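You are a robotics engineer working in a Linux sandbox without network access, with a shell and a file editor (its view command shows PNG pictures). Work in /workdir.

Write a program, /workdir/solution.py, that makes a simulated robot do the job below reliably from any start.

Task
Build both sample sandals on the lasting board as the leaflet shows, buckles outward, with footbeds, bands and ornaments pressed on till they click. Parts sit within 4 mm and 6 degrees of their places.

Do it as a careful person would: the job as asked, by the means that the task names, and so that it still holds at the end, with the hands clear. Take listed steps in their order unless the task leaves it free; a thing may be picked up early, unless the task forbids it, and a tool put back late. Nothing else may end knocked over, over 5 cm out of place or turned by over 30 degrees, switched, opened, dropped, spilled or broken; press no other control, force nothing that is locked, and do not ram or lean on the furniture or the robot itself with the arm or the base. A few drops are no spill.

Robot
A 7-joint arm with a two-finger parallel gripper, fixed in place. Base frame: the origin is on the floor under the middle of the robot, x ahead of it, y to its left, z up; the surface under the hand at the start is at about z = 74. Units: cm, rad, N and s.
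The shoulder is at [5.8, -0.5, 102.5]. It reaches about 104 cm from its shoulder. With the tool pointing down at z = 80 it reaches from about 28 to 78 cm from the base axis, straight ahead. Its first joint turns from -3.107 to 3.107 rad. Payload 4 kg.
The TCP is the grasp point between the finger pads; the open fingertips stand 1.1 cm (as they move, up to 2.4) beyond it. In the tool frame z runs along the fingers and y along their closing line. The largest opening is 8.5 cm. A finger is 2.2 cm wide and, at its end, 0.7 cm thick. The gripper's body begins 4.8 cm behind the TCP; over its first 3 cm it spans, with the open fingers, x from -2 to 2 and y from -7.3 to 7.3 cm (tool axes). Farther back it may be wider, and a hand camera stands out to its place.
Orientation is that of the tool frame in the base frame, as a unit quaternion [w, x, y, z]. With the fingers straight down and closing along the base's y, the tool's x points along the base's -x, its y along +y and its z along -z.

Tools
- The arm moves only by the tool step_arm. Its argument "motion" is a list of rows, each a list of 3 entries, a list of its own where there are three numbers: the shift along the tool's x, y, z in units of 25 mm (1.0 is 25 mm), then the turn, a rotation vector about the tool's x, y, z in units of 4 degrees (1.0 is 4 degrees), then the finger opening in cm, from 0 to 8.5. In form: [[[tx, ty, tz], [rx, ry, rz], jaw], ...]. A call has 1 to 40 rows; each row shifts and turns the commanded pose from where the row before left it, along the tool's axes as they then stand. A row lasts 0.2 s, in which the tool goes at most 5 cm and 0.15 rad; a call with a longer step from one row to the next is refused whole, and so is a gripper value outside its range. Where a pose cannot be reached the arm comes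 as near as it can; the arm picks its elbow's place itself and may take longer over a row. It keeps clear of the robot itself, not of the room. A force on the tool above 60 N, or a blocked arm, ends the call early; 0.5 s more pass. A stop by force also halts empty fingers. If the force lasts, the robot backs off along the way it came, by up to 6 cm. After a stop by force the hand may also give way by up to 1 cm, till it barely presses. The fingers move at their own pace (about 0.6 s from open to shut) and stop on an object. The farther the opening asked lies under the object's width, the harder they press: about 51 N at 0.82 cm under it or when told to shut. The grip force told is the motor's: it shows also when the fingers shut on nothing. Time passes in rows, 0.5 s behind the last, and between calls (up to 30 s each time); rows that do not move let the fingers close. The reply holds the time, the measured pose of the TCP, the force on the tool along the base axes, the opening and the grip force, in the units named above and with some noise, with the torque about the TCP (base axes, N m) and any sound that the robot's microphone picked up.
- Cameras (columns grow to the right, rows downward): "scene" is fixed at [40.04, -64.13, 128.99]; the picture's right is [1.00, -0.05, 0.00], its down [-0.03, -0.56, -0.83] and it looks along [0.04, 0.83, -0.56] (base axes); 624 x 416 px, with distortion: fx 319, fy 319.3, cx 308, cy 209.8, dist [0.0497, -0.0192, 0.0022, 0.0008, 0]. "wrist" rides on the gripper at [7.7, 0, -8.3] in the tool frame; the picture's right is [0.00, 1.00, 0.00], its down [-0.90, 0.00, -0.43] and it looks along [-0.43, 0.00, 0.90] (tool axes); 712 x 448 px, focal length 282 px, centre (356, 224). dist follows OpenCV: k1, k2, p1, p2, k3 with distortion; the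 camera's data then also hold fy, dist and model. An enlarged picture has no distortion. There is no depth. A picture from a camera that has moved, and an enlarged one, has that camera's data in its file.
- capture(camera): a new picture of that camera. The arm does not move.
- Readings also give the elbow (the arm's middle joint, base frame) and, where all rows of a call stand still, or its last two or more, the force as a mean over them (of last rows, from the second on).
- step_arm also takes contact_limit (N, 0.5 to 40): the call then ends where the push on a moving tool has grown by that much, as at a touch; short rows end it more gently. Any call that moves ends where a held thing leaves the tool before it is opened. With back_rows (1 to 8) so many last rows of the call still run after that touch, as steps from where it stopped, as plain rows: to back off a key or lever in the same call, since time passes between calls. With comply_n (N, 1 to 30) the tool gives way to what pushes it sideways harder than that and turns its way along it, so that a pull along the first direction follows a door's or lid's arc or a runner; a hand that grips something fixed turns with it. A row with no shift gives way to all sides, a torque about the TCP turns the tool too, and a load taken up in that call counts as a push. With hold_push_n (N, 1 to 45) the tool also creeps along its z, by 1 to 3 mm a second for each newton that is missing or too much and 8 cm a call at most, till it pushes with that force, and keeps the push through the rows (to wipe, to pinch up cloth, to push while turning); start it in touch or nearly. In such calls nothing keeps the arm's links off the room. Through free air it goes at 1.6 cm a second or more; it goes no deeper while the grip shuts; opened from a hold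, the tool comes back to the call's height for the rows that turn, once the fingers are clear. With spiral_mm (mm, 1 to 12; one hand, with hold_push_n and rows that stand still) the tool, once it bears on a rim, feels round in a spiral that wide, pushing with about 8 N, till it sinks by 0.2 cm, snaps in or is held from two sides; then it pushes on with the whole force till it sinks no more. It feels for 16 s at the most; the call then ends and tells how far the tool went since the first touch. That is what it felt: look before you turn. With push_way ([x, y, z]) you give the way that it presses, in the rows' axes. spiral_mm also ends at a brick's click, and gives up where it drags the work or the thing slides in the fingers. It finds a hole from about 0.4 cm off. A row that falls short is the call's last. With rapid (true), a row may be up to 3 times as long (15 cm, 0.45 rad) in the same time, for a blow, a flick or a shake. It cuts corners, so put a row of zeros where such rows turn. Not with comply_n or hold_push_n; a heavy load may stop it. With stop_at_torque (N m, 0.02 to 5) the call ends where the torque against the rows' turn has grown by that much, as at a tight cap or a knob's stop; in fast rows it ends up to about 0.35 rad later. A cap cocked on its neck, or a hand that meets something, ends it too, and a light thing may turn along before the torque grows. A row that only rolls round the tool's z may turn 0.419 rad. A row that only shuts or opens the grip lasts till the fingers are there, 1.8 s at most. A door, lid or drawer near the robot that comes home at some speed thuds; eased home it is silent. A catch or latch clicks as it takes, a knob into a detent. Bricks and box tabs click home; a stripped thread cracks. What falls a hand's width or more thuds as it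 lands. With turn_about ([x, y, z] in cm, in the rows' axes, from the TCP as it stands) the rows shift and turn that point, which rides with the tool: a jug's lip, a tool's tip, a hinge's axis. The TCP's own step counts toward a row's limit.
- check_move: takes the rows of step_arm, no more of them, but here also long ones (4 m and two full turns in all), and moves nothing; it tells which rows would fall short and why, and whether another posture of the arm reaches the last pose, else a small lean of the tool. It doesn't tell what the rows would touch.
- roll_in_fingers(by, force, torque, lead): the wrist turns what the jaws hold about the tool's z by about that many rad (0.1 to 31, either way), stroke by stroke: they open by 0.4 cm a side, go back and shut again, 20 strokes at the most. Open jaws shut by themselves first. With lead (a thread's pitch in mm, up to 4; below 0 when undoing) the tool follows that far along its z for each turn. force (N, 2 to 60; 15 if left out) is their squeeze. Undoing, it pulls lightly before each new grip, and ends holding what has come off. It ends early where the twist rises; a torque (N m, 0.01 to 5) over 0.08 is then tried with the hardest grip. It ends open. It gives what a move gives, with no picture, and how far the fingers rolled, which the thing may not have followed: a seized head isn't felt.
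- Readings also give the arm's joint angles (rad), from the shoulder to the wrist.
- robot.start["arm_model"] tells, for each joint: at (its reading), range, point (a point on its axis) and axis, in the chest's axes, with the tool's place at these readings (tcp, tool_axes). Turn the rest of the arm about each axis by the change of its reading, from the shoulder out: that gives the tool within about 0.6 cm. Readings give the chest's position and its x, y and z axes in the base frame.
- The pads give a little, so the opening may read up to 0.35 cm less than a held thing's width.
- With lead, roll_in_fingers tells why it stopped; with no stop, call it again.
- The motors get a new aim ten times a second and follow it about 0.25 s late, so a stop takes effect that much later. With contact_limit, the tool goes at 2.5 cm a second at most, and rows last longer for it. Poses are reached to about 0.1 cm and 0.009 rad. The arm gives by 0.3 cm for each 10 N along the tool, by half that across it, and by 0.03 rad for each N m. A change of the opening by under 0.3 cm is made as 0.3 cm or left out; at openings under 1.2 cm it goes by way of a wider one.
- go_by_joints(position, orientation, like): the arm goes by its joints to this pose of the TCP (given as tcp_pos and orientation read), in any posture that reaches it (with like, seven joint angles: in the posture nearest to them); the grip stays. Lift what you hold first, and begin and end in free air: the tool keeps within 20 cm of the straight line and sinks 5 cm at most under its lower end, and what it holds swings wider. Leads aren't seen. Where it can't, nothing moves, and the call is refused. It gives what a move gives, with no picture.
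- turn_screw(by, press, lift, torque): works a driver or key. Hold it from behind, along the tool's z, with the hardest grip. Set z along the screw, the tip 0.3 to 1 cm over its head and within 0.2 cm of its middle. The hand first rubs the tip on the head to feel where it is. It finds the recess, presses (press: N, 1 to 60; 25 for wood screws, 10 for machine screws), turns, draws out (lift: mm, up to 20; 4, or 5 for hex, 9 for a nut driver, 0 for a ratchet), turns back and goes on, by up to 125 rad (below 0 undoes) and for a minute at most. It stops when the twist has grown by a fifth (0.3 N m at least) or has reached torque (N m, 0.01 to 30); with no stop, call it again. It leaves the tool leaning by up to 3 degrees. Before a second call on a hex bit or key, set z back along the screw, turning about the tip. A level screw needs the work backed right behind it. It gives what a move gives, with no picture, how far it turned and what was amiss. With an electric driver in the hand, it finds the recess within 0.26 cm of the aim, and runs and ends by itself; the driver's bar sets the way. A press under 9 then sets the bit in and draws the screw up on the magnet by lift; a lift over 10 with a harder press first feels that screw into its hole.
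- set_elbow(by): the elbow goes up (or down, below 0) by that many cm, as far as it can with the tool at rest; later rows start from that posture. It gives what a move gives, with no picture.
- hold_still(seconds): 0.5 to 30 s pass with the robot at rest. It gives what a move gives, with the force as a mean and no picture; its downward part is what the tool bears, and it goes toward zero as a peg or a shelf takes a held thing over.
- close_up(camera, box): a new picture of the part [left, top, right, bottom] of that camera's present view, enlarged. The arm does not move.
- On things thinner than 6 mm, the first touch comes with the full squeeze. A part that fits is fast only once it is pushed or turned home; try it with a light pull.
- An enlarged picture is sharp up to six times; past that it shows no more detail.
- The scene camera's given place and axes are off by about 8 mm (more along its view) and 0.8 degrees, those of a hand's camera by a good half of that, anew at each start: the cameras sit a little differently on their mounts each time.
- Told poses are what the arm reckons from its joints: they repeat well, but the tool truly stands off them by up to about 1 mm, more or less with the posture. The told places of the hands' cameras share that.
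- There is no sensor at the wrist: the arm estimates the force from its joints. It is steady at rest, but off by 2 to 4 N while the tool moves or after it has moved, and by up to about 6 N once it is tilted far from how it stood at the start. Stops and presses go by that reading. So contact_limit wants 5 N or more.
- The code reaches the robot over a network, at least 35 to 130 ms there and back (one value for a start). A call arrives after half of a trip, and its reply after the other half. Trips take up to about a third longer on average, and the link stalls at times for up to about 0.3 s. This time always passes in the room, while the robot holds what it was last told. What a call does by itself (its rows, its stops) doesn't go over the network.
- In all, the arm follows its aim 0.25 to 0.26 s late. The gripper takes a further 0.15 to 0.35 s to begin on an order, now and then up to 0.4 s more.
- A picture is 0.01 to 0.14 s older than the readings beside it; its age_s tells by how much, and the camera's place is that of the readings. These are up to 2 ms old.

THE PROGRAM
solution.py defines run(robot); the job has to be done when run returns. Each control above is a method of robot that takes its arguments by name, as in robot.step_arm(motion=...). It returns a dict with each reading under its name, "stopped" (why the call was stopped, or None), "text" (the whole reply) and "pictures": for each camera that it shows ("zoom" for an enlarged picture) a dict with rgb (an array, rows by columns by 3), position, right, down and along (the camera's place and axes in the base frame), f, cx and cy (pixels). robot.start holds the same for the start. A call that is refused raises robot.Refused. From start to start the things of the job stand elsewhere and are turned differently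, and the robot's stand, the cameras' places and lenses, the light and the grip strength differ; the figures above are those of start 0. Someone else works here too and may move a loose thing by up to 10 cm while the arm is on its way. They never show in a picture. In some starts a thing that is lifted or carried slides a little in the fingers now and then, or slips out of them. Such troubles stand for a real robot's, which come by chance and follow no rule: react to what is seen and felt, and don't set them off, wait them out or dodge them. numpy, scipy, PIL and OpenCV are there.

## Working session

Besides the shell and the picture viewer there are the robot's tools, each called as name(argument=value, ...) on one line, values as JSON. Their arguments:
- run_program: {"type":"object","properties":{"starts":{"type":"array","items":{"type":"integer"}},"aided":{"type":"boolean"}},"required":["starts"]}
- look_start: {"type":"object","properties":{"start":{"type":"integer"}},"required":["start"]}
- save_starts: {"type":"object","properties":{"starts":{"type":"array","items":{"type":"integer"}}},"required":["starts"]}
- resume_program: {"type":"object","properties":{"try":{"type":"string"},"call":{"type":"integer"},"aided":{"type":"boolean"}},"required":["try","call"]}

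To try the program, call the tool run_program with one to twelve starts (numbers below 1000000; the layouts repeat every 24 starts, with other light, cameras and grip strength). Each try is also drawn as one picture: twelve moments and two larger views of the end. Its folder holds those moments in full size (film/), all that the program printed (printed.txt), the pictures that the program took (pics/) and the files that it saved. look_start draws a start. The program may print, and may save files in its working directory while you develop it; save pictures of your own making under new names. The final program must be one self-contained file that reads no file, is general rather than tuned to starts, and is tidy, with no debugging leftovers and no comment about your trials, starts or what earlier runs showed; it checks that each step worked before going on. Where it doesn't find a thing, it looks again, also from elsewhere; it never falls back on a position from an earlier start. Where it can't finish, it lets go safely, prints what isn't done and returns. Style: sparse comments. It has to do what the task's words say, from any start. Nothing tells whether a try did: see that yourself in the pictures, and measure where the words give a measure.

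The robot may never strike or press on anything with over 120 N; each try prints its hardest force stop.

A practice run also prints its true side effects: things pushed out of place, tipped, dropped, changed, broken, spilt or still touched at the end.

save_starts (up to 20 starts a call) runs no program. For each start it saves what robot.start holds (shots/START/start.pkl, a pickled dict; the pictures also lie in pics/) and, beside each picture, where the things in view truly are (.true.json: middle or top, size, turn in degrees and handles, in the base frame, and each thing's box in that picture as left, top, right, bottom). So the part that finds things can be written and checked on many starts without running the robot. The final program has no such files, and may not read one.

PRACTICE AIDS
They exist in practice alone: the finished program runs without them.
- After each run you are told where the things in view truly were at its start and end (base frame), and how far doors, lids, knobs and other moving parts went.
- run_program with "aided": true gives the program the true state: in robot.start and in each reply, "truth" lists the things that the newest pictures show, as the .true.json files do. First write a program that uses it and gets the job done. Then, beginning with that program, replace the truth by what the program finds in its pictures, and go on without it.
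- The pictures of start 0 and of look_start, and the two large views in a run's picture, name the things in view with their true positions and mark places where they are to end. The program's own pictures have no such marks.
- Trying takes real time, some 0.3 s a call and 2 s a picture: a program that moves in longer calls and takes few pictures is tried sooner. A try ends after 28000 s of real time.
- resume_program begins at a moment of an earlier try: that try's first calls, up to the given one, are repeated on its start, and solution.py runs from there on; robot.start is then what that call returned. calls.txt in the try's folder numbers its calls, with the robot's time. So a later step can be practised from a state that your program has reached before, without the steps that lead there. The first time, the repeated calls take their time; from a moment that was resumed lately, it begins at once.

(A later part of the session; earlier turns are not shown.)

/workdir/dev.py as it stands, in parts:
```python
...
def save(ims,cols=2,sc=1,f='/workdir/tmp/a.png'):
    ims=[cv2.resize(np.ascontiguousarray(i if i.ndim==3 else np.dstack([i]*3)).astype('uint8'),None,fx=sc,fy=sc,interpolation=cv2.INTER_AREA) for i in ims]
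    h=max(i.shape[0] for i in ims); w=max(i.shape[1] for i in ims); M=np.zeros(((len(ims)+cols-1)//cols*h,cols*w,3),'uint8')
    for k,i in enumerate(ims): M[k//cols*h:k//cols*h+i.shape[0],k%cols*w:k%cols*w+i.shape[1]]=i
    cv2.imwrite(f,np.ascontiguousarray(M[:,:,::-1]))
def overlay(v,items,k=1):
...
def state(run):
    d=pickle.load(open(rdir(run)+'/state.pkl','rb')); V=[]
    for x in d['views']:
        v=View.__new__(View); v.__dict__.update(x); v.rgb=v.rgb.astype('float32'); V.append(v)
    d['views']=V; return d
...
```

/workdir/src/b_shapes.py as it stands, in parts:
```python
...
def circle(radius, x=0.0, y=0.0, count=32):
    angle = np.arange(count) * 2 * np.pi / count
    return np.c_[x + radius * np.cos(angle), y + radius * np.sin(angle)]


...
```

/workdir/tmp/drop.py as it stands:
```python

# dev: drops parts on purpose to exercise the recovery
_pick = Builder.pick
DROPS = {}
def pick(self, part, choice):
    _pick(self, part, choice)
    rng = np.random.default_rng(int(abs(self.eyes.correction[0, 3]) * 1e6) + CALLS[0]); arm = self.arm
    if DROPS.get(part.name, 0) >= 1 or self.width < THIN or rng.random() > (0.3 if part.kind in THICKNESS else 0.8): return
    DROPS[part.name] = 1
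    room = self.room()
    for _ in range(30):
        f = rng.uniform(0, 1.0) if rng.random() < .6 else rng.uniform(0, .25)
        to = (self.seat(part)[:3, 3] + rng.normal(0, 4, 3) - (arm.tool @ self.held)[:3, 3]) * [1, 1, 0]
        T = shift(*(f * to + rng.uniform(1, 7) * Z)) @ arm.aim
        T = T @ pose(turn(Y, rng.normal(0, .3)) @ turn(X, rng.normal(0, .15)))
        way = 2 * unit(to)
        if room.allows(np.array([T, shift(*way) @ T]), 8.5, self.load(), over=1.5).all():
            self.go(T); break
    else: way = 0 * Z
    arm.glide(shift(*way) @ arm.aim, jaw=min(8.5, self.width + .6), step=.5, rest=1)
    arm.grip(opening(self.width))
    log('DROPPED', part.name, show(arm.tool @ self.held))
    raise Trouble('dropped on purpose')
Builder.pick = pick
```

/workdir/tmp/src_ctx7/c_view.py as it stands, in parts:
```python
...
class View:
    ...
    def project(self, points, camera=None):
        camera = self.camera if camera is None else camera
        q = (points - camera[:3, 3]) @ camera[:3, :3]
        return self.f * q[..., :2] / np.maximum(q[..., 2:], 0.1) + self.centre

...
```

```bash
cd /workdir && cat src/k_work.py
```

```text
# ---------------------------------------------------------------- building

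TRIES = 14
SQUEEZE = 1.0
GUIDE_FORCE, FULL_FORCE = 16.0, 48.0


def padded(points, margin=1.0):
    return (points[:, None] + grid((-margin, margin), (-margin, margin), (0,))).reshape(-1, 3)


class Builder(Bench):
    """Puts the parts on, one by one."""

    def seat(self, part):
        return (part.base.pose if part.base else self.board) @ part.seat

    def miss(self, part, place):
        """How far a part at the place is from its seat at most: sideways, and in height."""
        return mismatch(part, place, self.seat(part))

    def add(self, part):
        if part.done: return  #DEV
        for _ in range(TRIES):
            try:
                if self.in_hand is not None:
                    self.put_aside()
                if part.pose is None:
                    self.find(part)
                self.advance(part)
            except Trouble as trouble:
                print(f'{part.name}: {trouble}')
                log('TROUBLE', trouble)  #DEV
                part.upset = True
                self.regain_balance()
            checkpoint(self, part.name)  #DEV
            if part.done:
                return
        raise Trouble(f'the {part.name} would not go on')

    def regain_balance(self):
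        """After a trouble: notes whether the part is still in the hand, and draws the hand up."""
        if self.in_hand is not None and self.width > THIN and not self.arm.squeezing:
            self.in_hand.pose = self.in_hand = None
        if self.arm.tool[2, 3] < TABLE + 16:
            self.arm.glide(shift(z=3) @ self.arm.aim)

    def find(self, part):
        self.arm.grip(OPEN)
        near = self.arm.tool[:3, 3] * [1, 1, 0] + TABLE * Z
        self.sweep([self.look_at(patch(shift(*near), (-18, 18), (-18, 18)), 42)], part)
        if part.pose is None:
            self.forget_near(near, np.inf)
            raise Trouble('it was not found')

    def advance(self, part):
        """Brings the part one move nearer to its seat."""
        sideways, height = self.miss(part, part.pose)
        if sideways < 0.5 and height < 0.9 and part.presses < 3:
            return self.press_home(part)
        if sideways < 0.3 and height < 0.25:
            part.done = True
            return print(f'{part.name}: it sits home, but no click was heard')
        room = self.room(part)
        final = free_costs(room, part, self.seat(part), 2.0)[part.twins].min(0)
        here = free_costs(room, part, part.pose)
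        direct = (here + final).min()
        log('advance', part.name, show(part.pose), 'direct', round(direct, 2), 'here', round(here.min(), 2), 'final', round(final.min(), 2))  #DEV
        flat = part.kind not in BANDS and part.pose[2, 2] > 0.99 and part.pose[2, 3] < TABLE + 0.3
        if flat and (np.isinf(here).all() or part.kind in THICKNESS and direct > final.min() + 1.5):
            worst = min(direct - 0.7, final.min() + 2.5) if np.isfinite(here).any() else np.inf
            for costs in (final, np.zeros(len(final))):
                drag = plan_drag(room, part, costs, self.edge, worst)
                if drag is not None:
                    return self.drag(part, *drag)
                if np.isfinite(here).any():
                    break
        grasp, place = plan_transfer(room, part, here, final, self.edge)
        if grasp is None:
            return self.shove(part, *plan_shove(room, part))
        self.pick(part, grasp)
        if place is None:
            self.mount(part)
        else:
            self.put_down(place)

    def sighted(self, part, view, least):
        """Measures a resting part anew, if the view shows it near where it was last seen."""
        for play, angle in ((0.6, 0.1), (1.8, 0.35)):
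            with contextlib.suppress(Trouble):
                place, share = fit_level([view], part.shape, part.pose, play, angle, self.around(part))
                log('sight', show(part.pose), show(place), round(share, 2))  #DEV
                if share > least:
                    part.pose = buckle_righted(view, part, place)
                    return True
        return False

    def approach(self, part, grasp):
        """Brings the hand over a resting part, making sure that this still lies where it was seen."""
        expected = apply(part.pose, part.points)
        self.go(shift(z=RISE) @ part.pose @ grasp)
        hidden = self.eyes.misses(apply(inv(self.arm.tool), expected)).mean() > 0.5
        seen = not hidden and self.sighted(part, self.eyes.look(padded(expected, 1.5)), 0.62)
        if not seen and not self.sighted(part, self.look_at(padded(expected, 2.5), 30), 0.5):
            part.pose = None
            raise Trouble('it is not where it was')
        moved = np.linalg.norm(apply(part.pose, part.points) - expected, axis=1).max()
        goal = part.pose @ grasp
        if moved > 3 or moved > 0.5 and not self.room(part).allows(goal[None], self.arm.jaw, over=-0.1)[0]:
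            raise Trouble('it lies otherwise than was thought')
        if not seen:
            self.go(shift(z=RISE) @ goal)
        self.arm.move(shift(z=RISE - 1) @ goal)
        return goal

    def forget_near(self, place, reach=16):
        for part in self.parts:
            if not part.done and part.pose is not None and np.linalg.norm(part.pose[:2, 3] - place[:2]) < reach:
                part.pose = None

    def drag(self, part, tool, way):
        log('drag', show(tool), way.round(1))  #DEV
        arm = self.arm
        arm.grip(PRESS_GAP)
        tool = self.approach(part, inv(part.pose) @ tool)
        arm.touch(shift(z=1) @ tool, step=0.4)
        if arm.tool[2, 3] < tool[2, 3] + 1.4:
            arm.touch(shift(z=0.2 - part.top[2]) @ tool)
        part.pose = None
        if abs(arm.tool[2, 3] - tool[2, 3]) > 0.45:
            raise Trouble('the fingers did not come down on its top')
        arm.move(shift(z=-0.15) @ arm.aim)
        arm.move(shift(*way) @ arm.aim, step=0.6)
        arm.move(shift(z=3.5) @ arm.aim)
        self.find(part)

    def shove(self, part, tool, way):
        log('shove', show(tool), way.round(1))  #DEV
        arm = self.arm
        arm.grip(PRESS_GAP)
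        tool = self.approach(part, inv(part.pose) @ tool)
        part.shoves += 1
        part.pose, part.upset = None, True
        arm.touch(tool, step=0.4)
        arm.touch(shift(*way) @ arm.aim, step=0.4)
        arm.move(shift(*-0.3 * unit(way)) @ arm.aim)
        arm.move(shift(z=RISE) @ arm.aim)

    def pick(self, part, choice):
        arm, grasp, width = self.arm, part.grasps[choice], part.widths[choice]
        log('pick', grasp[:3, 3].round(2), 'width', round(width, 2), 'lean', np.degrees(np.arctan2((part.pose @ grasp)[2, 0], -(part.pose @ grasp)[2, 2])).round())  #DEV
        arm.grip(opening(width))
        goal = self.approach(part, grasp)
        # If it has to be picked up again, other grasps get their turn.
        part.costs = part.costs + 0.2 * (np.abs(part.grasps - grasp).max((1, 2)) < 0.7) * (part.picks > 0)
        part.picks += 1
        arm.touch(goal, step=0.4)
        if arm.tool[2, 3] > goal[2, 3] + 0.35:
            self.forget_near(goal[:3, 3])
            raise Trouble('the fingers came down on something')
        arm.grip(width - SQUEEZE)
        if abs(arm.gap - width) > 1 or width > THIN and not arm.squeezing:
            part.pose = None
            arm.grip(opening(width))
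            raise Trouble('the fingers missed it')
        held = inv(arm.tool) @ part.pose
        self.in_hand, self.grasp, self.width, self.picked_at = part, grasp, width, goal
        self.held = shift(y=-(held @ grasp)[1, 3]) @ held
        arm.move(shift(z=RISE) @ arm.aim, step=1.5)

    def weigh_up(self, view):
        """Measures how the part sits in the fingers; it may have slid and swung about their closing line."""
        part, expected = self.in_hand, view.tool @ self.held
        squeezed = (self.arm.gap - 0.16) / self.width if part.kind == 'outsole' else 1
        shape, pinch = part.shape.squeezed(self.held, squeezed), inv(self.held) @ shift(z=fingertip(self.width) - 0.5)
        frame = pinch @ pose(turn(Y, np.arctan2(pinch[2, 0], pinch[2, 2])))
        guesses = [(expected, [0.3, 0.2, 0.25, 0.02, 0.03, 0.025]), (expected, [0.6, 0.15, 0.3, 0.03, 0.1, 0.2])]
        guesses += [(expected @ frame @ pose(turn(Y, swing)) @ inv(frame), [1.1, 0.15, 1.2, 0.03, 0.1, 0.04])
                    for swing in np.radians(sorted(range(-40, 41, 8), key=abs))]
        place, share = None, 0
        for k, (guess, spread) in enumerate(guesses):
            with contextlib.suppress(Trouble):
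                found = fit([view], shape, guess, spread, frame, self.around(part))
                place, share = found if found[1] > share + 0.04 * (k > 0) else (place, share)
            if share > 0.87:
                break
        log('in hand', k, place is not None and tw(inv(view.tool) @ place @ inv(self.held)), round(share, 2))  #DEV
        if share < 0.65:
            raise Trouble('it has slid in the fingers')
        self.held = inv(view.tool) @ place
        if buckle_righted(view, part, place) is not place:
            raise Trouble('its buckle is on the other side')

    def let_go(self):
        part, arm = self.in_hand, self.arm
        part.pose, self.in_hand = arm.tool @ self.held, None
        arm.grip(opening(self.width))
        arm.move(shift(z=RISE) @ arm.aim)

    def put_down(self, place):
        part, arm = self.in_hand, self.arm
        log('put down', show(place))  #DEV
        self.go(shift(z=4) @ place @ inv(self.held))
        if self.width > THIN:
            self.weigh_up(self.eyes.look(padded(apply(arm.tool, self.load()))))
        goal = place @ inv(self.held)
        arm.move(shift(z=3) @ goal)
        arm.touch(shift(z=0.6) @ goal, step=0.4)
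        if arm.tool[2, 3] > goal[2, 3] + 0.9:
            self.forget_near(place[:3, 3])
            raise Trouble('something lies where it was to be put down')
        arm.touch(shift(z=-0.15) @ goal)
        self.let_go()
        part.pose = place
        if part.kind in ORNAMENTS and min(place[2, 2], (self.picked_at @ self.held)[2, 2]) < 0.9:
            part.pose, part.upset = None, True

    def put_aside(self):
        """Puts the part back where it was picked up, however it sits in the fingers."""
        part, sag = self.in_hand, TABLE - apply(self.picked_at, self.load())[:, 2].min()
        self.go(shift(z=4 + max(sag, 0)) @ self.picked_at)
        self.arm.touch(self.picked_at, step=0.3)
        self.let_go()
        part.pose = None

    def hidden_share(self, tool, points):
        """How many of the points the hand and its load would hide from the camera."""
        eye, local = self.eyes.mount[:3, 3], apply(inv(tool), points)
        rays = local[:, None] + np.linspace(0, 1, 100)[:, None] * (eye - local)[:, None]
        return np.mean(self.eyes.misses(local) | self.in_hand.shape.contains(apply(inv(self.held), rays)).any(1))

    def hover(self, part):
        """Holds the part above its seat so that the camera sees both; returns which way round it will go on."""
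        room, seat = self.room(), self.seat(part)
        goals = seat @ part.symmetries @ inv(self.held)
        feet = apply(seat, part.points[part.points[:, 2] < 0.01]) + part.depth * Z
        joints, slack = joints_for(goals)
        costs = (np.arccos(np.clip(-goals[:, 2, 2], -1, 1)) ** 2 + 4 * np.maximum(0.25 - slack, 0)
                 + 0.03 * np.abs(joints - self.arm.joints).max(1))
        for k in np.argsort(costs):
            if not room.allows(goals[k][None], opening(self.width), over=-0.25)[0]:
                continue
            heights, ahead = part.depth + np.array([3, 4.5, 2]), unit(goals[k][:3, 0] * [1, 1, 0])
            if part.kind in THICKNESS:
                offsets = [seat[:3, 1] * way * 7.5 + up * Z for way in (-part.side, part.side) for up in heights]
            else:
                offsets = [across * np.cross(Z, ahead) - back * ahead + up * Z
                           for across, back, up in grid((0, 2.5, -2.5), (3, 2, 4.5, 1, 0, -2), heights)]
                offsets.sort(key=lambda offset: self.hidden_share(shift(*offset) @ goals[k], feet) // 0.26)
            for offset in offsets:
                tools = pose(p=offset * grid((0, 0.5, 1), (0,), (1,))[:, [0, 0, 2]]) @ goals[k]
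                if room.allows(tools, self.arm.gap, self.load(), over=0.3).all():
                    log('hover', (offset @ goals[k][:3, :3]).round(1))  #DEV
                    self.go(tools[-1])
                    return part.symmetries[k], offset[2]
        raise Trouble('it cannot be put on as it is held')

    def sight_base(self, part, view):
        """Measures the base in the same picture as the held part, so that the camera's errors cancel."""
        base = part.base if part.base and part.base.base else None
        shape, expected = (base.shape, base.pose) if base else (self.board_shape, self.board)
        others = [(part.shape, view.tool @ self.held), *self.around(base)]
        place, share = fit([view], shape, expected, [0.5, 0.5, 0.15, 0.005, 0.005, 0.02], shift(*shape.points.mean(0)), others)
        log('base', show(expected), tw(inv(expected) @ place), round(share, 2))  #DEV
        if share < 0.45:
            raise Trouble('its base is not where it was')
        for other in self.parts:
            if other.done and (base is None or other.side == part.side):
                other.pose = place @ inv(expected) @ other.pose
        if base is None:
            self.board = place

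    def push_on(self, part, goal):
        """Lowers the held part onto its seat and presses; tells whether it has gone in far enough to be let go."""
        arm, clicks, home = self.arm, self.arm.clicks, goal[2, 3]
        entered = home + (0.17 if part.kind in ORNAMENTS else 0.35 if part.base else 0.55)

        def on_rim():
            return arm.clicks == clicks and entered - 0.05 < arm.tool[2, 3] < home + part.depth + 0.3

        arm.touch(shift(z=part.depth + 0.5) @ goal, step=0.4)
        if arm.tool[2, 3] < home + part.depth + 0.9:
            arm.glide(rest=1)
            arm.touch(shift(z=-0.2) @ goal)
        log('touched', (arm.tool - goal)[:3, 3].round(2))  #DEV
        if part.base and on_rim():
            arm.press(GUIDE_FORCE, home + 0.12)
            log('guided', (arm.tool - goal)[:3, 3].round(2))  #DEV
        if part.base and on_rim():
            arm.feel_round(GUIDE_FORCE)
            log('felt', (arm.tool - goal)[:3, 3].round(2))  #DEV
        went_in = arm.tool[2, 3] < entered
        if went_in and part.clicks and arm.clicks == clicks:
            force = arm.press(FULL_FORCE, home - 0.3)
            log('pressed', (arm.tool - goal)[:3, 3].round(2), force.round())  #DEV
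        part.clicked, part.presses = arm.clicks > clicks, 0
        if went_in and part.kind not in THICKNESS and not part.clicked:
            # It may only have given way in the fingers.
            self.weigh_up(self.eyes.look(padded(apply(arm.tool, self.load()))))
            sideways, height = self.miss(part, arm.tool @ self.held)
            log('unclicked', round(sideways, 2), round(height, 2))  #DEV
            went_in = sideways < 0.5 and height < part.depth - 0.15
        return went_in or part.clicked

    def mount(self, part):
        arm = self.arm
        for _ in range(4):
            turned, height = self.hover(part)
            view = self.eyes.look(padded(np.vstack([apply(T, part.points) for T in (arm.tool @ self.held, self.seat(part))]), 1.5))
            self.weigh_up(view)
            if part.kind in ORNAMENTS and (self.grasp @ self.held)[2, 2] < 0.97:
                raise Trouble('it has tipped in the fingers')
            self.sight_base(part, view)
            goal = self.seat(part) @ turned @ inv(self.held)
            if not self.room().allows(goal[None], opening(self.width), over=-0.25)[0]:
                continue
            arm.move(shift(z=height) @ goal)
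            if self.push_on(part, goal):
                self.let_go()
                part.pose = self.seat(part) @ turned
                return self.inspect(part)
            arm.move(shift(z=height + goal[2, 3] - arm.aim[2, 3]) @ arm.aim, step=0.6)
        raise Trouble('it does not go in')

    def inspect(self, part):
        """Measures a part that has just been put on."""
        view = self.eyes.look(padded(apply(part.pose, part.points)))
        expected, others, best = part.pose, self.around(part), (None, 0)
        frame, rise = shift(*part.shape.points.mean(0)), 0.05 if part.clicked else 0.2
        for play, angle, search in ((0.1, 0.01, False), (0.5, 0.05, True)):
            found = fit([view], part.shape, expected, [play, play, rise, 0.01, 0.01, angle], frame, others, search)
            best = max(best, found, key=lambda other: other[1])
            log('inspect', tw(inv(self.seat(part)) @ best[0]), round(best[1], 2))  #DEV
            if best[1] > 0.75:
                break
        part.pose = best[0] if best[1] > 0.55 else expected if part.clicked else None
        if part.pose is None:
            raise Trouble('it is not on its seat')
        sideways, height = self.miss(part, part.pose)
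        log('miss', round(sideways, 2), round(height, 2), part.clicked)  #DEV
        part.done = part.clicked or (not part.clicks and sideways < (0.35 if part.base else 0.21) and height < 0.3)

    def press_home(self, part):
        """Presses on top of a part that sits on its seat; an outsole is also eased into its recess."""
        arm, clicks, seat = self.arm, self.arm.clicks, self.seat(part)
        spots = [part.top] if part.base else [part.top + x * X for x in (-9.5, 0, 3)]
        spot = max(spots, key=lambda spot: np.linalg.norm(apply(seat, spot) - apply(part.pose, spot)))
        point, along = apply(part.pose, spot), heading(seat[:, 0])
        tool = first_allowed(self.room(part), fingertip_poses(point, [along, along + np.pi]), PRESS_GAP, [0 * Z, RISE * Z])
        if tool is None:
            raise Trouble('its top cannot be reached')
        arm.grip(PRESS_GAP)
        self.go(shift(z=3) @ tool)
        arm.move(shift(z=1.5) @ tool, rest=1)
        arm.touch(shift(z=-0.5) @ tool)
        if not part.base:
            way = (apply(seat, spot) - point) * [1, 1, 0]
            arm.move(shift(z=-0.15) @ arm.aim)
            arm.move(shift(*(way + 0.15 * unit(way))) @ arm.aim, step=0.15, rest=1)
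        elif arm.clicks == clicks:
            arm.press(FULL_FORCE + 3 * part.presses if part.clicks else GUIDE_FORCE, tool[2, 3] - 1.5)
        part.presses += 1
        part.clicked = arm.clicks > clicks
        if part.clicked:
            part.pose = shift(z=(seat - part.pose)[2, 3]) @ part.pose
        arm.move(shift(z=RISE) @ arm.aim)
        arm.grip(OPEN)
        self.inspect(part)

    def check(self):
        """Looks the finished sandals over against the board; returns the parts that do not sit right."""
        self.arm.grip(OPEN)
        area = patch(self.board @ shift(z=BOARD_TOP + 3), (-13, 13), (-11, 11))
        views = [self.look_at(area, 25, yaw=heading(self.board[:, 0]) + yaw) for yaw in (0, np.pi / 2)]
        misses = {part: np.inf for part in self.parts if part.clicks}
        for view in views:
            board = fit([view], self.board_shape, self.board, [0.5, 0.5, 0.15, 0.005, 0.005, 0.02], others=self.around(None))[0]
            for part in misses:
                seat = functools.reduce(np.matmul, [other.seat for other in [part, *part.bases()][::-1]], board)
                with contextlib.suppress(Trouble):
                    place, share = fit([view], part.shape, board @ inv(self.board) @ part.pose,
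                                       [0.3, 0.3, 0.1, 0.01, 0.01, 0.05], others=self.around(part))
                    log('check', part.name, tw(inv(seat) @ place), round(share, 2))  #DEV
                    if share > 0.5:
                        off = (place - seat)[:3, 3]
                        misses[part] = min(misses[part], max(np.hypot(*off[:2]), abs(off[2])))
        return [part for part in misses if misses[part] > 0.4]

    def stand_clear(self):
        """Leaves the hand empty, open and well above the bench."""
        arm = self.arm
        if self.in_hand is not None:
            try:
                self.put_aside()
            except Trouble:
                arm.glide(shift(z=TABLE - arm.tool[2, 3]) @ arm.tool, step=0.5, contact_limit=6)
                self.let_go()
        if arm.tool[2, 3] < TABLE + 20:
            for up in (14, 9, 4):
                if self.room().allows(shift(z=up) @ arm.aim[None], arm.jaw)[0]:
                    arm.glide(shift(z=up) @ arm.aim)
                    break
        arm.grip(OPEN)
```

```bash
cd /workdir && ./build.sh tmp/dbg.py tmp/drop.py && cat dev.py lg.sh sl.sh stats.py resume.py | head -150; ls runs
```

```text
2243 solution.py
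import json,glob,os,sys,pickle,time,numpy as np,cv2
for f in sorted(glob.glob('/workdir/src/*.py')): exec(compile(open(f).read(),f,'exec'))
np.set_printoptions(precision=3,suppress=True,linewidth=160)
def save(ims,cols=2,sc=1,f='/workdir/tmp/a.png'):
    ims=[cv2.resize(np.ascontiguousarray(i if i.ndim==3 else np.dstack([i]*3)).astype('uint8'),None,fx=sc,fy=sc,interpolation=cv2.INTER_AREA) for i in ims]
    h=max(i.shape[0] for i in ims); w=max(i.shape[1] for i in ims); M=np.zeros(((len(ims)+cols-1)//cols*h,cols*w,3),'uint8')
    for k,i in enumerate(ims): M[k//cols*h:k//cols*h+i.shape[0],k%cols*w:k%cols*w+i.shape[1]]=i
    cv2.imwrite(f,np.ascontiguousarray(M[:,:,::-1]))
def overlay(v,items,k=1):
    im=cv2.resize(np.ascontiguousarray((255*(np.clip(v.rgb,0,255)/255.)**.75).astype('uint8')),None,fx=k,fy=k,interpolation=cv2.INTER_CUBIC)
    for it in items:
        shape,T=it[:2]
        try: e=Edges(v,shape,T,.1,it[2] if len(it)>2 else ())
        except Trouble: continue
        t,w=e.found(np.zeros(len(e.index)),1.5); hit=(np.abs(t)<max(1.2,.04*e.scale))&(w>.03)
        for p,h in zip(e.pixels,hit): cv2.circle(im,tuple(np.round((p*k-.5)*16).astype(int)),16,(0,255,0) if h else (255,0,255),-1,cv2.LINE_AA,4)
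    return im
from dev_kin import CAM
def loadview(run,n,E=np.eye(4),gap=8.5):
    f=[x for x in glob.glob(f'/workdir/runs/{run}*/pics/{n:03d}_*.png') if 'scene' not in x][0]
    c=json.load(open(f[:-3]+'json')); c['rgb']=cv2.imread(f)[:,:,::-1]
    return View(c,told_camera(c)@inv(CAM),CAM,E,gap)
def rdir(run): return sorted(glob.glob(f'/workdir/runs/{run}*'),key=len)[0]
def state(run):
    d=pickle.load(open(rdir(run)+'/state.pkl','rb')); V=[]
    for x in d['views']:
        v=View.__new__(View); v.__dict__.update(x); v.rgb=v.rgb.astype('float32'); V.append(v)
    d['views']=V; return d
class Fake:
    class Refused(Exception): pass
    def __init__(s,n): s.start=pickle.load(open(f'/workdir/shots/{n%24}/start.pkl','rb'))
def bench_of(run,cls=None):
    d=state(run); n=int(rdir(run).split('start')[1].split('_')[0]); b=(cls or Bench)(Fake(n))
    for k in 'board leaflet table edge lasts camera'.split(): setattr(b,k,d[k])
    b.eyes.correction=d['correction']; b.eyes.mount=d['mount'] if 'mount' in d else d['mounts'][0]; b.arm.joints=d['joints']
    for p,T,dn in zip(b.parts,d['poses'],d['done']): p.pose=T; p.done=dn
    b.views=d['views']; b.n=n
    if b.lasts and np.shape(b.lasts[0])!=(4,4): b.map_table(b.views[1:4])
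    return b
def truth(n):
    T={}
    for c in ['scene','wrist']:
        for t in json.load(open(f'/workdir/shots/{n%24}/pics/000_{c}.true.json'))['things']: T[(t['name'],tuple(t['centre']))]=t
    return list(T.values())
def check(b):
    out=[]
    for p in b.parts:
        if p.pose is None: out.append(p.name+' LOST'); continue
        c=apply(p.pose,(p.points.min(0)+p.points.max(0))/2)
        ts=[t for t in truth(b.n) if (p.name==t['name'] if p.kind in THICKNESS else p.kind in t['name'])]
        if not ts: out.append(p.name+' ?'); continue
        t=min(ts,key=lambda t:np.linalg.norm(c-t['centre'])); per=360 if p.kind in THICKNESS else 180 if p.kind in BANDS else 45 if p.kind=='flower' else 1e-3
        dy=(np.degrees(heading(p.pose[:,1]))-t['yaw']+per/2)%per-per/2; e=c-t['centre']
        out.append(f"{p.side:+d}{p.kind[:3]}({e[0]:.1f},{e[1]:.1f},{dy:.0f})")
    return ' '.join(out)
def log(*a): pass
def show(T): return ''
def tw(T): return ''
def checkpoint(*a): pass
def from_ck(run,call,cls):
    b=bench_of(run,cls); d=pickle.loads(pickle.load(open(rdir(run)+'/cks.pkl','rb'))[call])
    for k in 'board leaflet table edge lasts camera'.split(): setattr(b,k,d[k])
    b.eyes.correction=d['correction']; b.eyes.mount=d['mount'] if 'mount' in d else d['mounts'][0]; b.arm.joints=d['joints']; b.arm.aim=b.arm.tool=d['aim']
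    for p,T,dn in zip(b.parts,d['poses'],d['done']): p.pose=T; p.done=dn
    b.V={v.call:v for v in b.views}
    return b
def roomimg(b,mid,half=30,part=None,k=3):
    room=b.room(part); a=cells(np.array(mid)-half); n=int(2*half/CELL); H=room.heights[a[1]:a[1]+n,a[0]:a[0]+n]
    P=np.c_[(grid(np.arange(n),np.arange(n))[:,::-1]+a)*CELL-EXTENT,np.full(n*n,TABLE+.1)]
    im=np.dstack([np.clip((H-TABLE)*25+30,0,255)]*3); im[(room.to_leaflet(P)<=0).reshape(n,n)]=(200,100,0)
    return cv2.resize(im[::-1].astype('uint8'),None,fx=k,fy=k,interpolation=cv2.INTER_NEAREST)
#!/bin/bash
cat /workdir/runs/$1*/log.txt | sed 's/joints allow[^]]*\]//; s/mean force: \[[^]]*\]//; s/; the commanded pose now lies.*got//; s/the force on the tool changed by as much as was asked/TOUCH/; s/np.float64//g; s/contact_limit/cl/; s/    step_arm/ s/'
#!/bin/bash
# sl.sh RUN [from] [to]: short log
./lg.sh $1 | grep -v '^\[[0-9]*\]  s \|keys\|view \|swing' | awk -v a=${2:-0} -v b=${3:-99999} '{n=substr($1,2)+0; if(n>=a&&n<=b)print}' | cut -c1-170
import sys,glob,re,collections
for run in sorted(glob.glob(f'/workdir/runs/{sys.argv[1]}*')):
    part=None; seq=collections.OrderedDict()
    for l in open(run+'/log.txt'):
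        l=l.split('] ',1)[-1]
        m=re.match(r'advance (\w+) (\w+)',l)
        if m: part=m[1][0]+m[2][:3]; seq.setdefault(part,'')
        if part is None: continue
        for k,c in (('drag','D'),('pick','p'),('put down','d'),('touched','t'),('guided','g'),('felt','F'),('pressed','P'),('unclicked','U'),('TROUBLE','!'),('miss','.')):
            if l.startswith(k): seq[part]+=c+('w' if k=='pick' and 'width 0.9' in l else '')
    chk=[(l.split('check ')[1].split(' [')[0],[float(x) for x in re.findall(r'-?\d+\.\d+',l.split('[')[2])]) for l in open(run+'/log.txt') if '] check ' in l]
    w=max([(round((v[0]**2+v[1]**2+v[2]**2)**.5,2),n) for n,v in chk],default=''); lo=min([(v[6],n) for n,v in chk],default='')
    print(run.split('start')[1],' '.join(f'{k}:{v}' for k,v in seq.items() if not re.fullmatch(r'(D|pd)?ptg?P?\.',v)),'|',w,lo)
import sys,pickle,glob,base64
# resume.py RUN CALL -> tmp/res.py
c=pickle.load(open(glob.glob(f'/workdir/runs/{sys.argv[1]}*/cks.pkl')[0],'rb'))
open('/workdir/tmp/res.py','w').write(f'\nRESUME = {base64.b64encode(c[int(sys.argv[2])])!r}\n')
002_start1
004_start0
005_start0
006_start0
007_start0
008_start0
009_start0
010_start0
011_start19
011_start22
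011_start3
011_start5
012_start0
012_start19
013_start0
013_start1
014_start0
015_start0
016_start0
017_start0
018_start0
019_start0
020_start0
021_start0
022_start0
023_start1
023_start2
023_start3
023_start4
024_start10
024_start11
024_start12
024_start13
024_start6
024_start7
024_start8
024_start9
025_start6
026_start14
026_start15
026_start16
026_start17
026_start18
026_start20
026_start21
026_start23
026_start31
026_start37
026_start43
026_start46
027_start17
027_start18
027_start21
027_start24
027_start25
027_start26
027_start27
027_start28
027_start29
027_start30
027_start32
027_start46
028_start24
029_start24
030_start24
```

run_program(starts=[21,46,25,9], aided=true)

```text
start 21: the program ran to its end; ended at 2096 s after 1054 calls; force stops 0; side effects: none; picture: runs/031_start21/film.png
truly, at the start (base frame, cm): left outsole middle [73.8, -0.4, 75.1], turned 93.0 degrees; left midsole middle [71.8, 50.1, 74.5], turned 90.0 degrees; right outsole middle [73.0, 35.5, 75.1], turned 88.0 degrees; right midsole middle [72.1, -10.4, 74.5], turned 90.0 degrees; left footbed middle [80.5, -27.3, 74.5], turned -107.0 degrees; toe band middle [57.9, 1.8, 75.0], turned -70.0 degrees; flower ornament middle [55.3, 22.6, 74.5], turned 79.0 degrees; buckle band middle [48.4, 57.9, 75.0], turned 124.0 degrees; instep band middle [58.6, -25.4, 75.1], turned 119.0 degrees; concho ornament middle [55.4, 8.9, 74.5], turned 77.0 degrees; right footbed middle [73.2, 61.8, 74.5], turned -96.0 degrees; toe band middle [57.2, 37.4, 75.0], turned 69.0 degrees; flower ornament middle [55.7, 15.7, 74.5], turned 118.0 degrees; buckle band middle [52.9, -8.1, 75.0], turned -156.0 degrees; instep band middle [47.9, 48.8, 75.1], turned -50.0 degrees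; concho ornament middle [55.5, 30.1, 74.5], turned 86.0 degrees
truly, at the end (base frame, cm): left outsole middle [72.1, 12.8, 76.7], turned 89.0 degrees; left midsole middle [72.2, 12.8, 76.9], turned 89.0 degrees; right outsole middle [72.1, 23.3, 76.7], turned 90.0 degrees; right midsole middle [72.2, 23.3, 76.9], turned 90.0 degrees; left footbed middle [72.1, 12.8, 78.0], turned 90.0 degrees; toe band middle [65.5, 13.1, 79.8], turned 90.0 degrees; flower ornament middle [55.4, 22.1, 74.5], turned 79.0 degrees; buckle band middle [69.4, 12.7, 80.1], turned 89.0 degrees; instep band middle [73.3, 12.7, 80.8], turned -91.0 degrees; concho ornament middle [55.4, 8.9, 74.5], turned 77.0 degrees; right footbed middle [72.1, 23.3, 78.0], turned 90.0 degrees; toe band middle [53.7, 27.0, 75.8], turned 37.0 degrees; flower ornament middle [55.7, 15.7, 74.5], turned 118.0 degrees; buckle band middle [69.4, 23.5, 80.1], turned 90.0 degrees; instep band middle [73.3, 23.5, 80.8], turned -90.0 degrees; concho ornament middle [55.4, 30.1, 74.5], turned 90.0 degrees
right outsole: dropped on purpose
right midsole: dropped on purpose
right footbed: dropped on purpose
left instep band: dropped on purpose
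right instep band: dropped on purpose
right instep band: its base is not where it was
left buckle band: dropped on purpose
left buckle band: the arm stopped on its way: the held thing left the tool; the commanded pose is now the measured one
right buckle band: dropped on purpose
right buckle band: the arm stopped in row 5: the held thing left the tool; the commanded pose is now the measured one
left toe band: dropped on purpose
right toe band: dropped on purpose
right toe band: it was not found
right toe band: it was not found
right toe band: it was not found
right toe band: it was not found
right toe band: it was not found
right toe band: it was not found
right toe band: it was not found
right toe band: it was not found
right toe band: it was not found
right toe band: it was not found
Stopped: the right toe band would not go on.
Not done: right toe band, left concho, right concho, left flower, right flower.

start 46: the program ran to its end; ended at 1494 s after 833 calls; force stops 0; side effects: none; picture: runs/031_start46/film.png
truly, at the start (base frame, cm): left outsole middle [71.0, 14.6, 75.1], turned 94.0 degrees; left midsole middle [74.6, 60.9, 74.5], turned 83.0 degrees; right outsole middle [68.5, 49.9, 75.1], turned 87.0 degrees; right midsole middle [66.9, 4.3, 74.5], turned 87.0 degrees; left footbed middle [73.2, -13.2, 74.5], turned 24.0 degrees; toe band middle [48.9, 6.8, 75.0], turned -119.0 degrees; flower ornament middle [51.3, 15.6, 74.5], turned -14.0 degrees; buckle band middle [51.5, 65.1, 75.0], turned -74.0 degrees; instep band middle [53.9, -15.1, 75.1], turned 146.0 degrees; concho ornament middle [51.4, 22.1, 74.5], turned 92.0 degrees; right footbed middle [61.6, 74.8, 74.5], turned 92.0 degrees; toe band middle [34.5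, 66.8, 75.0], turned 39.0 degrees; flower ornament middle [50.3, 26.6, 74.5], turned 70.0 degrees; buckle band middle [53.7, -6.5, 75.0], turned 12.0 degrees; instep band middle [52.2, 48.8, 75.1], turned 105.0 degrees; concho ornament middle [50.4, 57.3, 74.5], turned 17.0 degrees
truly, at the end (base frame, cm): left outsole middle [67.1, 27.9, 76.7], turned 90.0 degrees; left midsole middle [67.1, 27.9, 76.9], turned 90.0 degrees; right outsole middle [66.9, 38.2, 76.7], turned 90.0 degrees; right midsole middle [66.9, 38.3, 76.9], turned 90.0 degrees; left footbed middle [67.1, 27.9, 78.0], turned 90.0 degrees; toe band middle [48.9, 6.8, 75.0], turned -119.0 degrees; flower ornament middle [51.3, 15.6, 74.5], turned -14.0 degrees; buckle band middle [51.5, 65.1, 75.0], turned -74.0 degrees; instep band middle [68.3, 27.7, 80.8], turned -90.0 degrees; concho ornament middle [51.4, 22.1, 74.5], turned 92.0 degrees; right footbed middle [66.9, 38.2, 78.0], turned 89.0 degrees; toe band middle [34.5, 66.8, 75.0], turned 39.0 degrees; flower ornament middle [50.3, 26.6, 74.5], turned 70.0 degrees; buckle band middle [53.7, -6.5, 75.0], turned 12.0 degrees; instep band middle [66.2, 51.3, 76.2], turned -57.0 degrees; concho ornament middle [50.4, 57.3, 74.5], turned 17.0 degrees
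right outsole: dropped on purpose
right midsole: the arm stopped in row 5: the held thing left the tool; the commanded pose is now the measured one
left instep band: dropped on purpose
right instep band: dropped on purpose
right instep band: it was not found
right instep band: it was not found
right instep band: it was not found
right instep band: it was not found
right instep band: it was not found
right instep band: it was not found
right instep band: it was not found
right instep band: it was not found
right instep band: it was not found
right instep band: it was not found
right instep band: it was not found
right instep band: it was not found
right instep band: it was not found
Stopped: the right instep band would not go on.
Not done: right instep band, left buckle band, right buckle band, left toe band, right toe band, left concho, right concho, left flower, right flower.

start 25: the program ran to its end; ended at 1869 s after 1033 calls; force stops 0; side effects: none; picture: runs/031_start25/film.png
truly, at the start (base frame, cm): left outsole middle [68.3, -4.7, 75.1], turned 91.0 degrees; left midsole middle [70.6, 40.9, 74.5], turned -96.0 degrees; right outsole middle [70.0, 30.0, 75.1], turned 92.0 degrees; right midsole middle [66.8, -16.8, 74.5], turned 85.0 degrees; left footbed middle [71.2, -31.2, 74.5], turned 103.0 degrees; toe band middle [53.2, -3.9, 76.0], turned 121.0 degrees; flower ornament middle [39.5, 41.1, 74.5], turned -6.0 degrees; buckle band middle [51.2, 60.5, 75.0], turned -168.0 degrees; instep band middle [69.9, -38.0, 75.2], turned -172.0 degrees; concho ornament middle [41.5, -14.4, 74.5], turned 82.0 degrees; right footbed middle [75.6, 60.5, 74.5], turned 99.0 degrees; toe band middle [51.7, 45.7, 75.0], turned 84.0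 degrees; flower ornament middle [50.0, 23.0, 74.5], turned 124.0 degrees; buckle band middle [48.5, -12.9, 75.0], turned -40.0 degrees; instep band middle [39.7, 52.0, 75.1], turned 145.0 degrees; concho ornament middle [53.6, 33.1, 74.5], turned 84.0 degrees
truly, at the end (base frame, cm): left outsole middle [67.2, 7.8, 76.7], turned 90.0 degrees; left midsole middle [67.2, 7.7, 76.9], turned 90.0 degrees; right outsole middle [67.2, 18.3, 76.7], turned 90.0 degrees; right midsole middle [67.1, 18.3, 76.9], turned 90.0 degrees; left footbed middle [67.2, 7.8, 78.0], turned 90.0 degrees; toe band middle [60.5, 8.0, 79.8], turned -90.0 degrees; flower ornament middle [39.7, 41.2, 74.5], turned -3.0 degrees; buckle band middle [64.4, 7.6, 80.1], turned 90.0 degrees; instep band middle [68.3, 7.6, 80.8], turned 90.0 degrees; right footbed middle [67.2, 18.3, 78.0], turned 89.0 degrees; toe band middle [50.6, 31.1, 75.5], turned 66.0 degrees; flower ornament middle [49.3, 22.5, 74.5], turned 124.0 degrees; buckle band middle [64.4, 18.5, 80.1], turned 89.0 degrees; instep band middle [68.3, 18.4, 80.8], turned 89.0 degrees; concho ornament middle [53.8, 33.2, 74.5], turned 83.0 degrees; leaflet middle [36.6, 13.0, 87.3], turned 90.0 degrees
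left instep band: dropped on purpose
left instep band: it was not found
left instep band: it was not found
left instep band: it was not found
left instep band: it was not found
left instep band: it was not found
left instep band: it was not found
right instep band: dropped on purpose
left buckle band: dropped on purpose
left toe band: dropped on purpose
left toe band: the arm stopped in row 5: the held thing left the tool; the commanded pose is now the measured one
left toe band: the arm stopped on its way: the held thing left the tool; the commanded pose is now the measured one
right toe band: dropped on purpose
right toe band: it is not where it was
right toe band: it is not where it was
right toe band: it is not where it was
right toe band: it is not where it was
right toe band: it is not where it was
right toe band: it is not where it was
right toe band: it is not where it was
right toe band: it is not where it was
right toe band: it is not where it was
right toe band: it is not where it was
right toe band: it is not where it was
right toe band: it is not where it was
right toe band: it is not where it was
Stopped: the right toe band would not go on.
Not done: right toe band, left concho, right concho, left flower, right flower.

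start 9: the program ran to its end; ended at 531 s after 263 calls; force stops 0; side effects: none; picture: runs/031_start9/film.png
truly, at the start (base frame, cm): left outsole middle [72.1, -5.2, 75.1], turned 92.0 degrees; left midsole middle [63.7, 41.6, 74.5], turned 94.0 degrees; right outsole middle [73.1, 30.9, 75.1], turned 93.0 degrees; right midsole middle [69.1, -15.8, 74.5], turned 86.0 degrees; left footbed middle [61.1, -39.5, 74.5], turned -97.0 degrees; toe band middle [53.8, -4.4, 75.0], turned -67.0 degrees; flower ornament middle [56.1, 28.9, 74.5], turned 77.0 degrees; buckle band middle [40.6, 46.9, 75.0], turned -95.0 degrees; instep band middle [73.5, -25.9, 75.1], turned -12.0 degrees; concho ornament middle [51.2, 2.4, 74.5], turned -94.0 degrees; right footbed middle [73.8, 60.8, 74.5], turned 30.0 degrees; toe band middle [48.3, 49.3, 75.0], turned -88.0 degrees; flower ornament middle [50.2, 18.9, 74.5], turned 112.0 degrees; buckle band middle [50.9, -13.8, 75.0], turned -174.0 degrees; instep band middle [50.4, 57.3, 75.1], turned 1.0 degrees; concho ornament middle [51.1, 33.3, 74.5], turned -172.0 degrees
truly, at the end (base frame, cm): left outsole middle [67.0, 7.6, 76.7], turned 90.0 degrees; left midsole middle [67.0, 7.6, 76.9], turned 90.0 degrees; right outsole middle [67.2, 18.3, 76.7], turned 90.0 degrees; right midsole middle [67.1, 18.3, 76.9], turned 90.0 degrees; left footbed middle [67.0, 7.6, 78.0], turned 90.0 degrees; toe band middle [53.8, -4.4, 75.0], turned -67.0 degrees; flower ornament middle [56.1, 28.9, 74.5], turned 77.0 degrees; buckle band middle [40.6, 46.9, 75.0], turned -95.0 degrees; instep band middle [53.1, -43.8, 76.2], turned 48.0 degrees; concho ornament middle [51.2, 2.4, 74.5], turned -94.0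 degrees; right footbed middle [67.2, 18.3, 78.0], turned 90.0 degrees; toe band middle [48.3, 49.3, 75.0], turned -88.0 degrees; flower ornament middle [50.2, 18.9, 74.5], turned 112.0 degrees; buckle band middle [50.9, -13.8, 75.0], turned -174.0 degrees; instep band middle [50.4, 57.3, 75.1], turned 1.0 degrees; concho ornament middle [51.1, 33.3, 74.5], turned -172.0 degrees
right midsole: the arm stopped in row 5: the held thing left the tool; the commanded pose is now the measured one
left instep band: dropped on purpose
left instep band: it was not found
left instep band: there is no free way for the arm
left instep band: there is no free way for the arm
left instep band: there is no free way for the arm
left instep band: there is no free way for the arm
left instep band: there is no free way for the arm
left instep band: there is no free way for the arm
left instep band: there is no free way for the arm
left instep band: there is no free way for the arm
left instep band: there is no free way for the arm
left instep band: there is no free way for the arm
left instep band: there is no free way for the arm
Stopped: the left instep band would not go on.
Not done: left instep band, right instep band, left buckle band, right buckle band, left toe band, right toe band, left concho, right concho, left flower, right flower.
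```

```bash
cd /workdir && for r in 031_start21 031_start46 031_start25 031_start9; do echo == $r; ./sl.sh $r | grep -A9 -E "DROPPED" | grep -E "DROPPED|study|TROUBLE" | cut -c1-150; done
```

```text
== 031_start21
[64] DROPPED right outsole (73.11,31.69,84.28 y84.4 t17.0)
[64] TROUBLE dropped on purpose
[77] study right outsole [75.98, 32.79, 75.0] [70, 73, 75, 77] (76.11,32.90,75.38 y110.0 t12.5) 0.93
[77] CHECKPOINT study
[120] DROPPED right midsole (72.29,-6.32,83.70 y90.8 t5.5)
[120] TROUBLE dropped on purpose
[132] study right midsole [71.07, -7.27, 75.0] [126, 128, 130, 132] (72.51,-7.42,74.15 y89.2 t0.1) 0.92
[132] CHECKPOINT study
[233] DROPPED right footbed (64.58,27.80,85.33 y-72.3 t2.3)
[233] TROUBLE dropped on purpose
[245] study right footbed [65.91, 31.37, 75.0] [239, 241, 243, 245] (63.84,30.49,76.32 y-73.8 t19.1) 0.87
[245] CHECKPOINT study
[279] DROPPED left instep band (67.13,-6.71,85.53 y-62.1 t63.5)
[279] TROUBLE dropped on purpose
[293] study left instep band [69.74, -1.49, 75.0] [287, 289, 291, 293] (74.08,-1.22,75.28 y82.8 t89.2) 0.76
[293] CHECKPOINT study
[341] DROPPED right instep band (69.59,30.39,83.25 y129.0 t95.7)
[341] TROUBLE dropped on purpose
[355] study right instep band [62.65, 32.05, 75.0] [349, 351, 353, 355] (61.02,36.39,75.22 y-156.6 t89.9) 0.96
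[355] CHECKPOINT study
[432] DROPPED left buckle band (62.31,21.48,83.46 y-55.5 t91.0)
[432] TROUBLE dropped on purpose
[446] study left buckle band [64.42, 20.73, 75.0] [440, 442, 444, 446] (61.40,22.45,79.66 y-56.4 t89.6) 0.94
[446] CHECKPOINT study
[521] DROPPED right buckle band (56.49,-6.96,84.45 y-155.6 t88.9)
[521] TROUBLE dropped on purpose
[534] TROUBLE the arm stopped in row 5: the held thing left the tool; the commanded pose is now the measured one
[611] DROPPED left toe band (63.34,0.77,86.76 y126.3 t90.4)
[611] TROUBLE dropped on purpose
[625] study left toe band [58.17, 8.64, 75.0] [619, 621, 623, 625] (58.53,8.15,74.08 y-59.2 t0.9) 0.91
[625] CHECKPOINT study
[654] DROPPED right toe band (58.51,31.90,82.29 y-68.4 t80.8)
[654] TROUBLE dropped on purpose
== 031_start46
[64] DROPPED right outsole (68.29,43.88,83.30 y90.7 t20.7)
[64] TROUBLE dropped on purpose
[76] study right outsole [67.23, 45.46, 75.0] [70, 72, 74, 76] (67.56,45.28,75.43 y90.6 t20.3) 0.95
[76] CHECKPOINT study
[237] DROPPED left instep band (53.89,-13.62,85.39 y-28.8 t94.5)
[237] TROUBLE dropped on purpose
[251] study left instep band [50.5, -21.03, 75.0] [245, 247, 249, 251] (48.31,-24.91,75.06 y-41.8 t89.6) 0.94
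[251] CHECKPOINT study
[298] DROPPED right instep band (60.85,40.17,83.60 y-78.3 t68.7)
[298] TROUBLE dropped on purpose
== 031_start25
[188] DROPPED left instep band (69.55,-29.57,82.19 y3.3 t72.7)
[188] TROUBLE dropped on purpose
[542] DROPPED right instep band (56.01,25.05,84.94 y122.1 t84.6)
[542] TROUBLE dropped on purpose
[556] study right instep band [53.61, 26.81, 75.0] [550, 552, 554, 556] (55.42,30.99,75.03 y-26.5 t89.8) 0.96
[556] CHECKPOINT study
[608] DROPPED left buckle band (50.12,30.65,87.52 y-138.3 t99.1)
[608] TROUBLE dropped on purpose
[623] study left buckle band [42.63, 41.77, 75.0] [616, 618, 621, 623] (43.25,45.53,74.93 y-164.8 t89.8) 0.94
[623] CHECKPOINT study
[713] DROPPED left toe band (55.63,-1.88,84.38 y122.8 t11.4)
[713] TROUBLE dropped on purpose
[727] study left toe band [56.14, -2.61, 75.0] [721, 723, 725, 727] (56.12,-5.58,74.89 y-0.4 t89.7) 0.94
[727] CHECKPOINT study
[820] DROPPED right toe band (51.64,41.81,85.78 y-96.3 t79.5)
[820] TROUBLE dropped on purpose
== 031_start9
[214] DROPPED left instep band (57.54,-23.18,87.04 y-44.5 t92.4)
[214] TROUBLE dropped on purpose
[228] study left instep band [54.81, -6.68, 75.0] [222, 224, 226, 228] (55.08,-7.45,76.58 y118.3 t73.9) 0.28
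[228] CHECKPOINT study
```

```bash
cd /workdir && ./sl.sh 031_start21 654 740 | head -30; ./sl.sh 031_start46 298 400 | head -20; ./sl.sh 031_start25 188 260 | head -12;  ./sl.sh 031_start25 820 870 | head -14; ./sl.sh 031_start9 214 300 | head -20
```

```text
[654] DROPPED right toe band (58.51,31.90,82.29 y-68.4 t80.8)
[654] TROUBLE dropped on purpose
[655] CHECKPOINT right toe band
[660] peaks ([53.4, 27.9], 0.09)
[664] peaks
[666] peaks
[671] peaks
[673] peaks
[675] peaks
[677] peaks
[679] peaks
[682] TROUBLE it was not found
[682] CHECKPOINT right toe band
[685] peaks
[688] peaks
[698] peaks ([53.7, 27.8], 0.18)
[704] peaks
[706] peaks
[708] peaks
[713] peaks
[717] peaks ([53.8, 27.6], 0.09)
[719] TROUBLE it was not found
[719] CHECKPOINT right toe band
[722] peaks
[725] peaks
[727] peaks
[730] peaks
[740] peaks ([53.6, 27.6], 0.13)
[298] DROPPED right instep band (60.85,40.17,83.60 y-78.3 t68.7)
[298] TROUBLE dropped on purpose
[299] CHECKPOINT right instep band
[304] peaks
[309] peaks
[311] peaks
[314] peaks
[316] peaks
[318] peaks
[320] peaks
[322] peaks
[325] TROUBLE it was not found
[325] CHECKPOINT right instep band
[344] peaks
[344] go_by_joints REFUSED it found no way there; nothing moved
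[345] go_by_joints REFUSED it found no way there; nothing moved
[346] go_by_joints REFUSED it found no way there; nothing moved
[347] go_by_joints REFUSED it found no way there; nothing moved
[353] peaks
[355] peaks
[188] DROPPED left instep band (69.55,-29.57,82.19 y3.3 t72.7)
[188] TROUBLE dropped on purpose
[189] CHECKPOINT left instep band
[196] peaks
[201] peaks
[203] peaks
[208] peaks
[211] peaks
[213] peaks
[215] peaks
[217] peaks
[219] TROUBLE it was not found
[820] DROPPED right toe band (51.64,41.81,85.78 y-96.3 t79.5)
[820] TROUBLE dropped on purpose
[821] CHECKPOINT right toe band
[826] peaks ([49.6, 28.7], 0.09) ([50.4, 32.3], 0.08)
[830] advance right toe band (52.22,30.40,75.00 y66.7 t90.0) direct inf here 0.0 final 0.0
[830] pick [1.17 0.   1.59] width 6.08 lean 4.0
[833] sight (52.22,30.40,75.00 y66.7 t90.0) (52.23,30.66,75.00 y69.7 t90.0) 0.44
[833] sight (52.22,30.40,75.00 y66.7 t90.0) (52.15,30.42,75.00 y73.4 t90.0) 0.47
[835] sight (52.22,30.40,75.00 y66.7 t90.0) (52.19,30.43,75.00 y66.2 t90.0) 0.47
[835] sight (52.22,30.40,75.00 y66.7 t90.0) (52.09,30.65,75.00 y78.0 t90.0) 0.39
[835] TROUBLE it is not where it was
[835] CHECKPOINT right toe band
[836] go_by_joints REFUSED it found no way there; nothing moved
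[837] go_by_joints REFUSED it found no way there; nothing moved
[214] DROPPED left instep band (57.54,-23.18,87.04 y-44.5 t92.4)
[214] TROUBLE dropped on purpose
[215] CHECKPOINT left instep band
[220] peaks ([52.4, -2.6], 0.15)
[228] fallen ((0.28), (0.28), (0.44)) ((0.38), (0.28), (0.4)) ((0.32), (0.27), (0.38)) ((-0.05), (0.31), (0.37)) ((1.0), (0.29), (0.36)) ((-0.02), (0.23), (0.3))
[228] study left instep band [54.81, -6.68, 75.0] [222, 224, 226, 228] (55.08,-7.45,76.58 y118.3 t73.9) 0.28
[228] CHECKPOINT study
[230] peaks
[232] peaks
[234] peaks
[239] peaks
[241] peaks
[245] peaks
[248] peaks
[250] TROUBLE it was not found
[250] CHECKPOINT left instep band
[251] TROUBLE there is no free way for the arm
[251] CHECKPOINT left instep band
[252] TROUBLE there is no free way for the arm
[252] CHECKPOINT left instep band
```

```bash
cd /workdir && cat > tmp/t3.py <<'EOF'
exec(open('/workdir/dev.py').read())
ims=[]
for run,call,P in (('031_start21',660,(53.7,27,75.8)),('031_start46',304,(66.2,51.3,76.2)),('031_start25',196,(69,-29,75)),('031_start25',826,(50.6,31.1,75.5)),('031_start9',220,(53.1,-43.8,76.2)),('031_start21',698,(53.7,27,75.8))):
    d=state(run); v=[v for v in d['views'] if v.call==call][0]
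    im=overlay(v,[]); p=v.project(np.array(P)); cv2.circle(im,tuple(p.astype(int)),35,(255,0,255),1); ims.append(im)
save(ims,2,.9)
EOF
python3 tmp/t3.py
```

```text
(no output)
```

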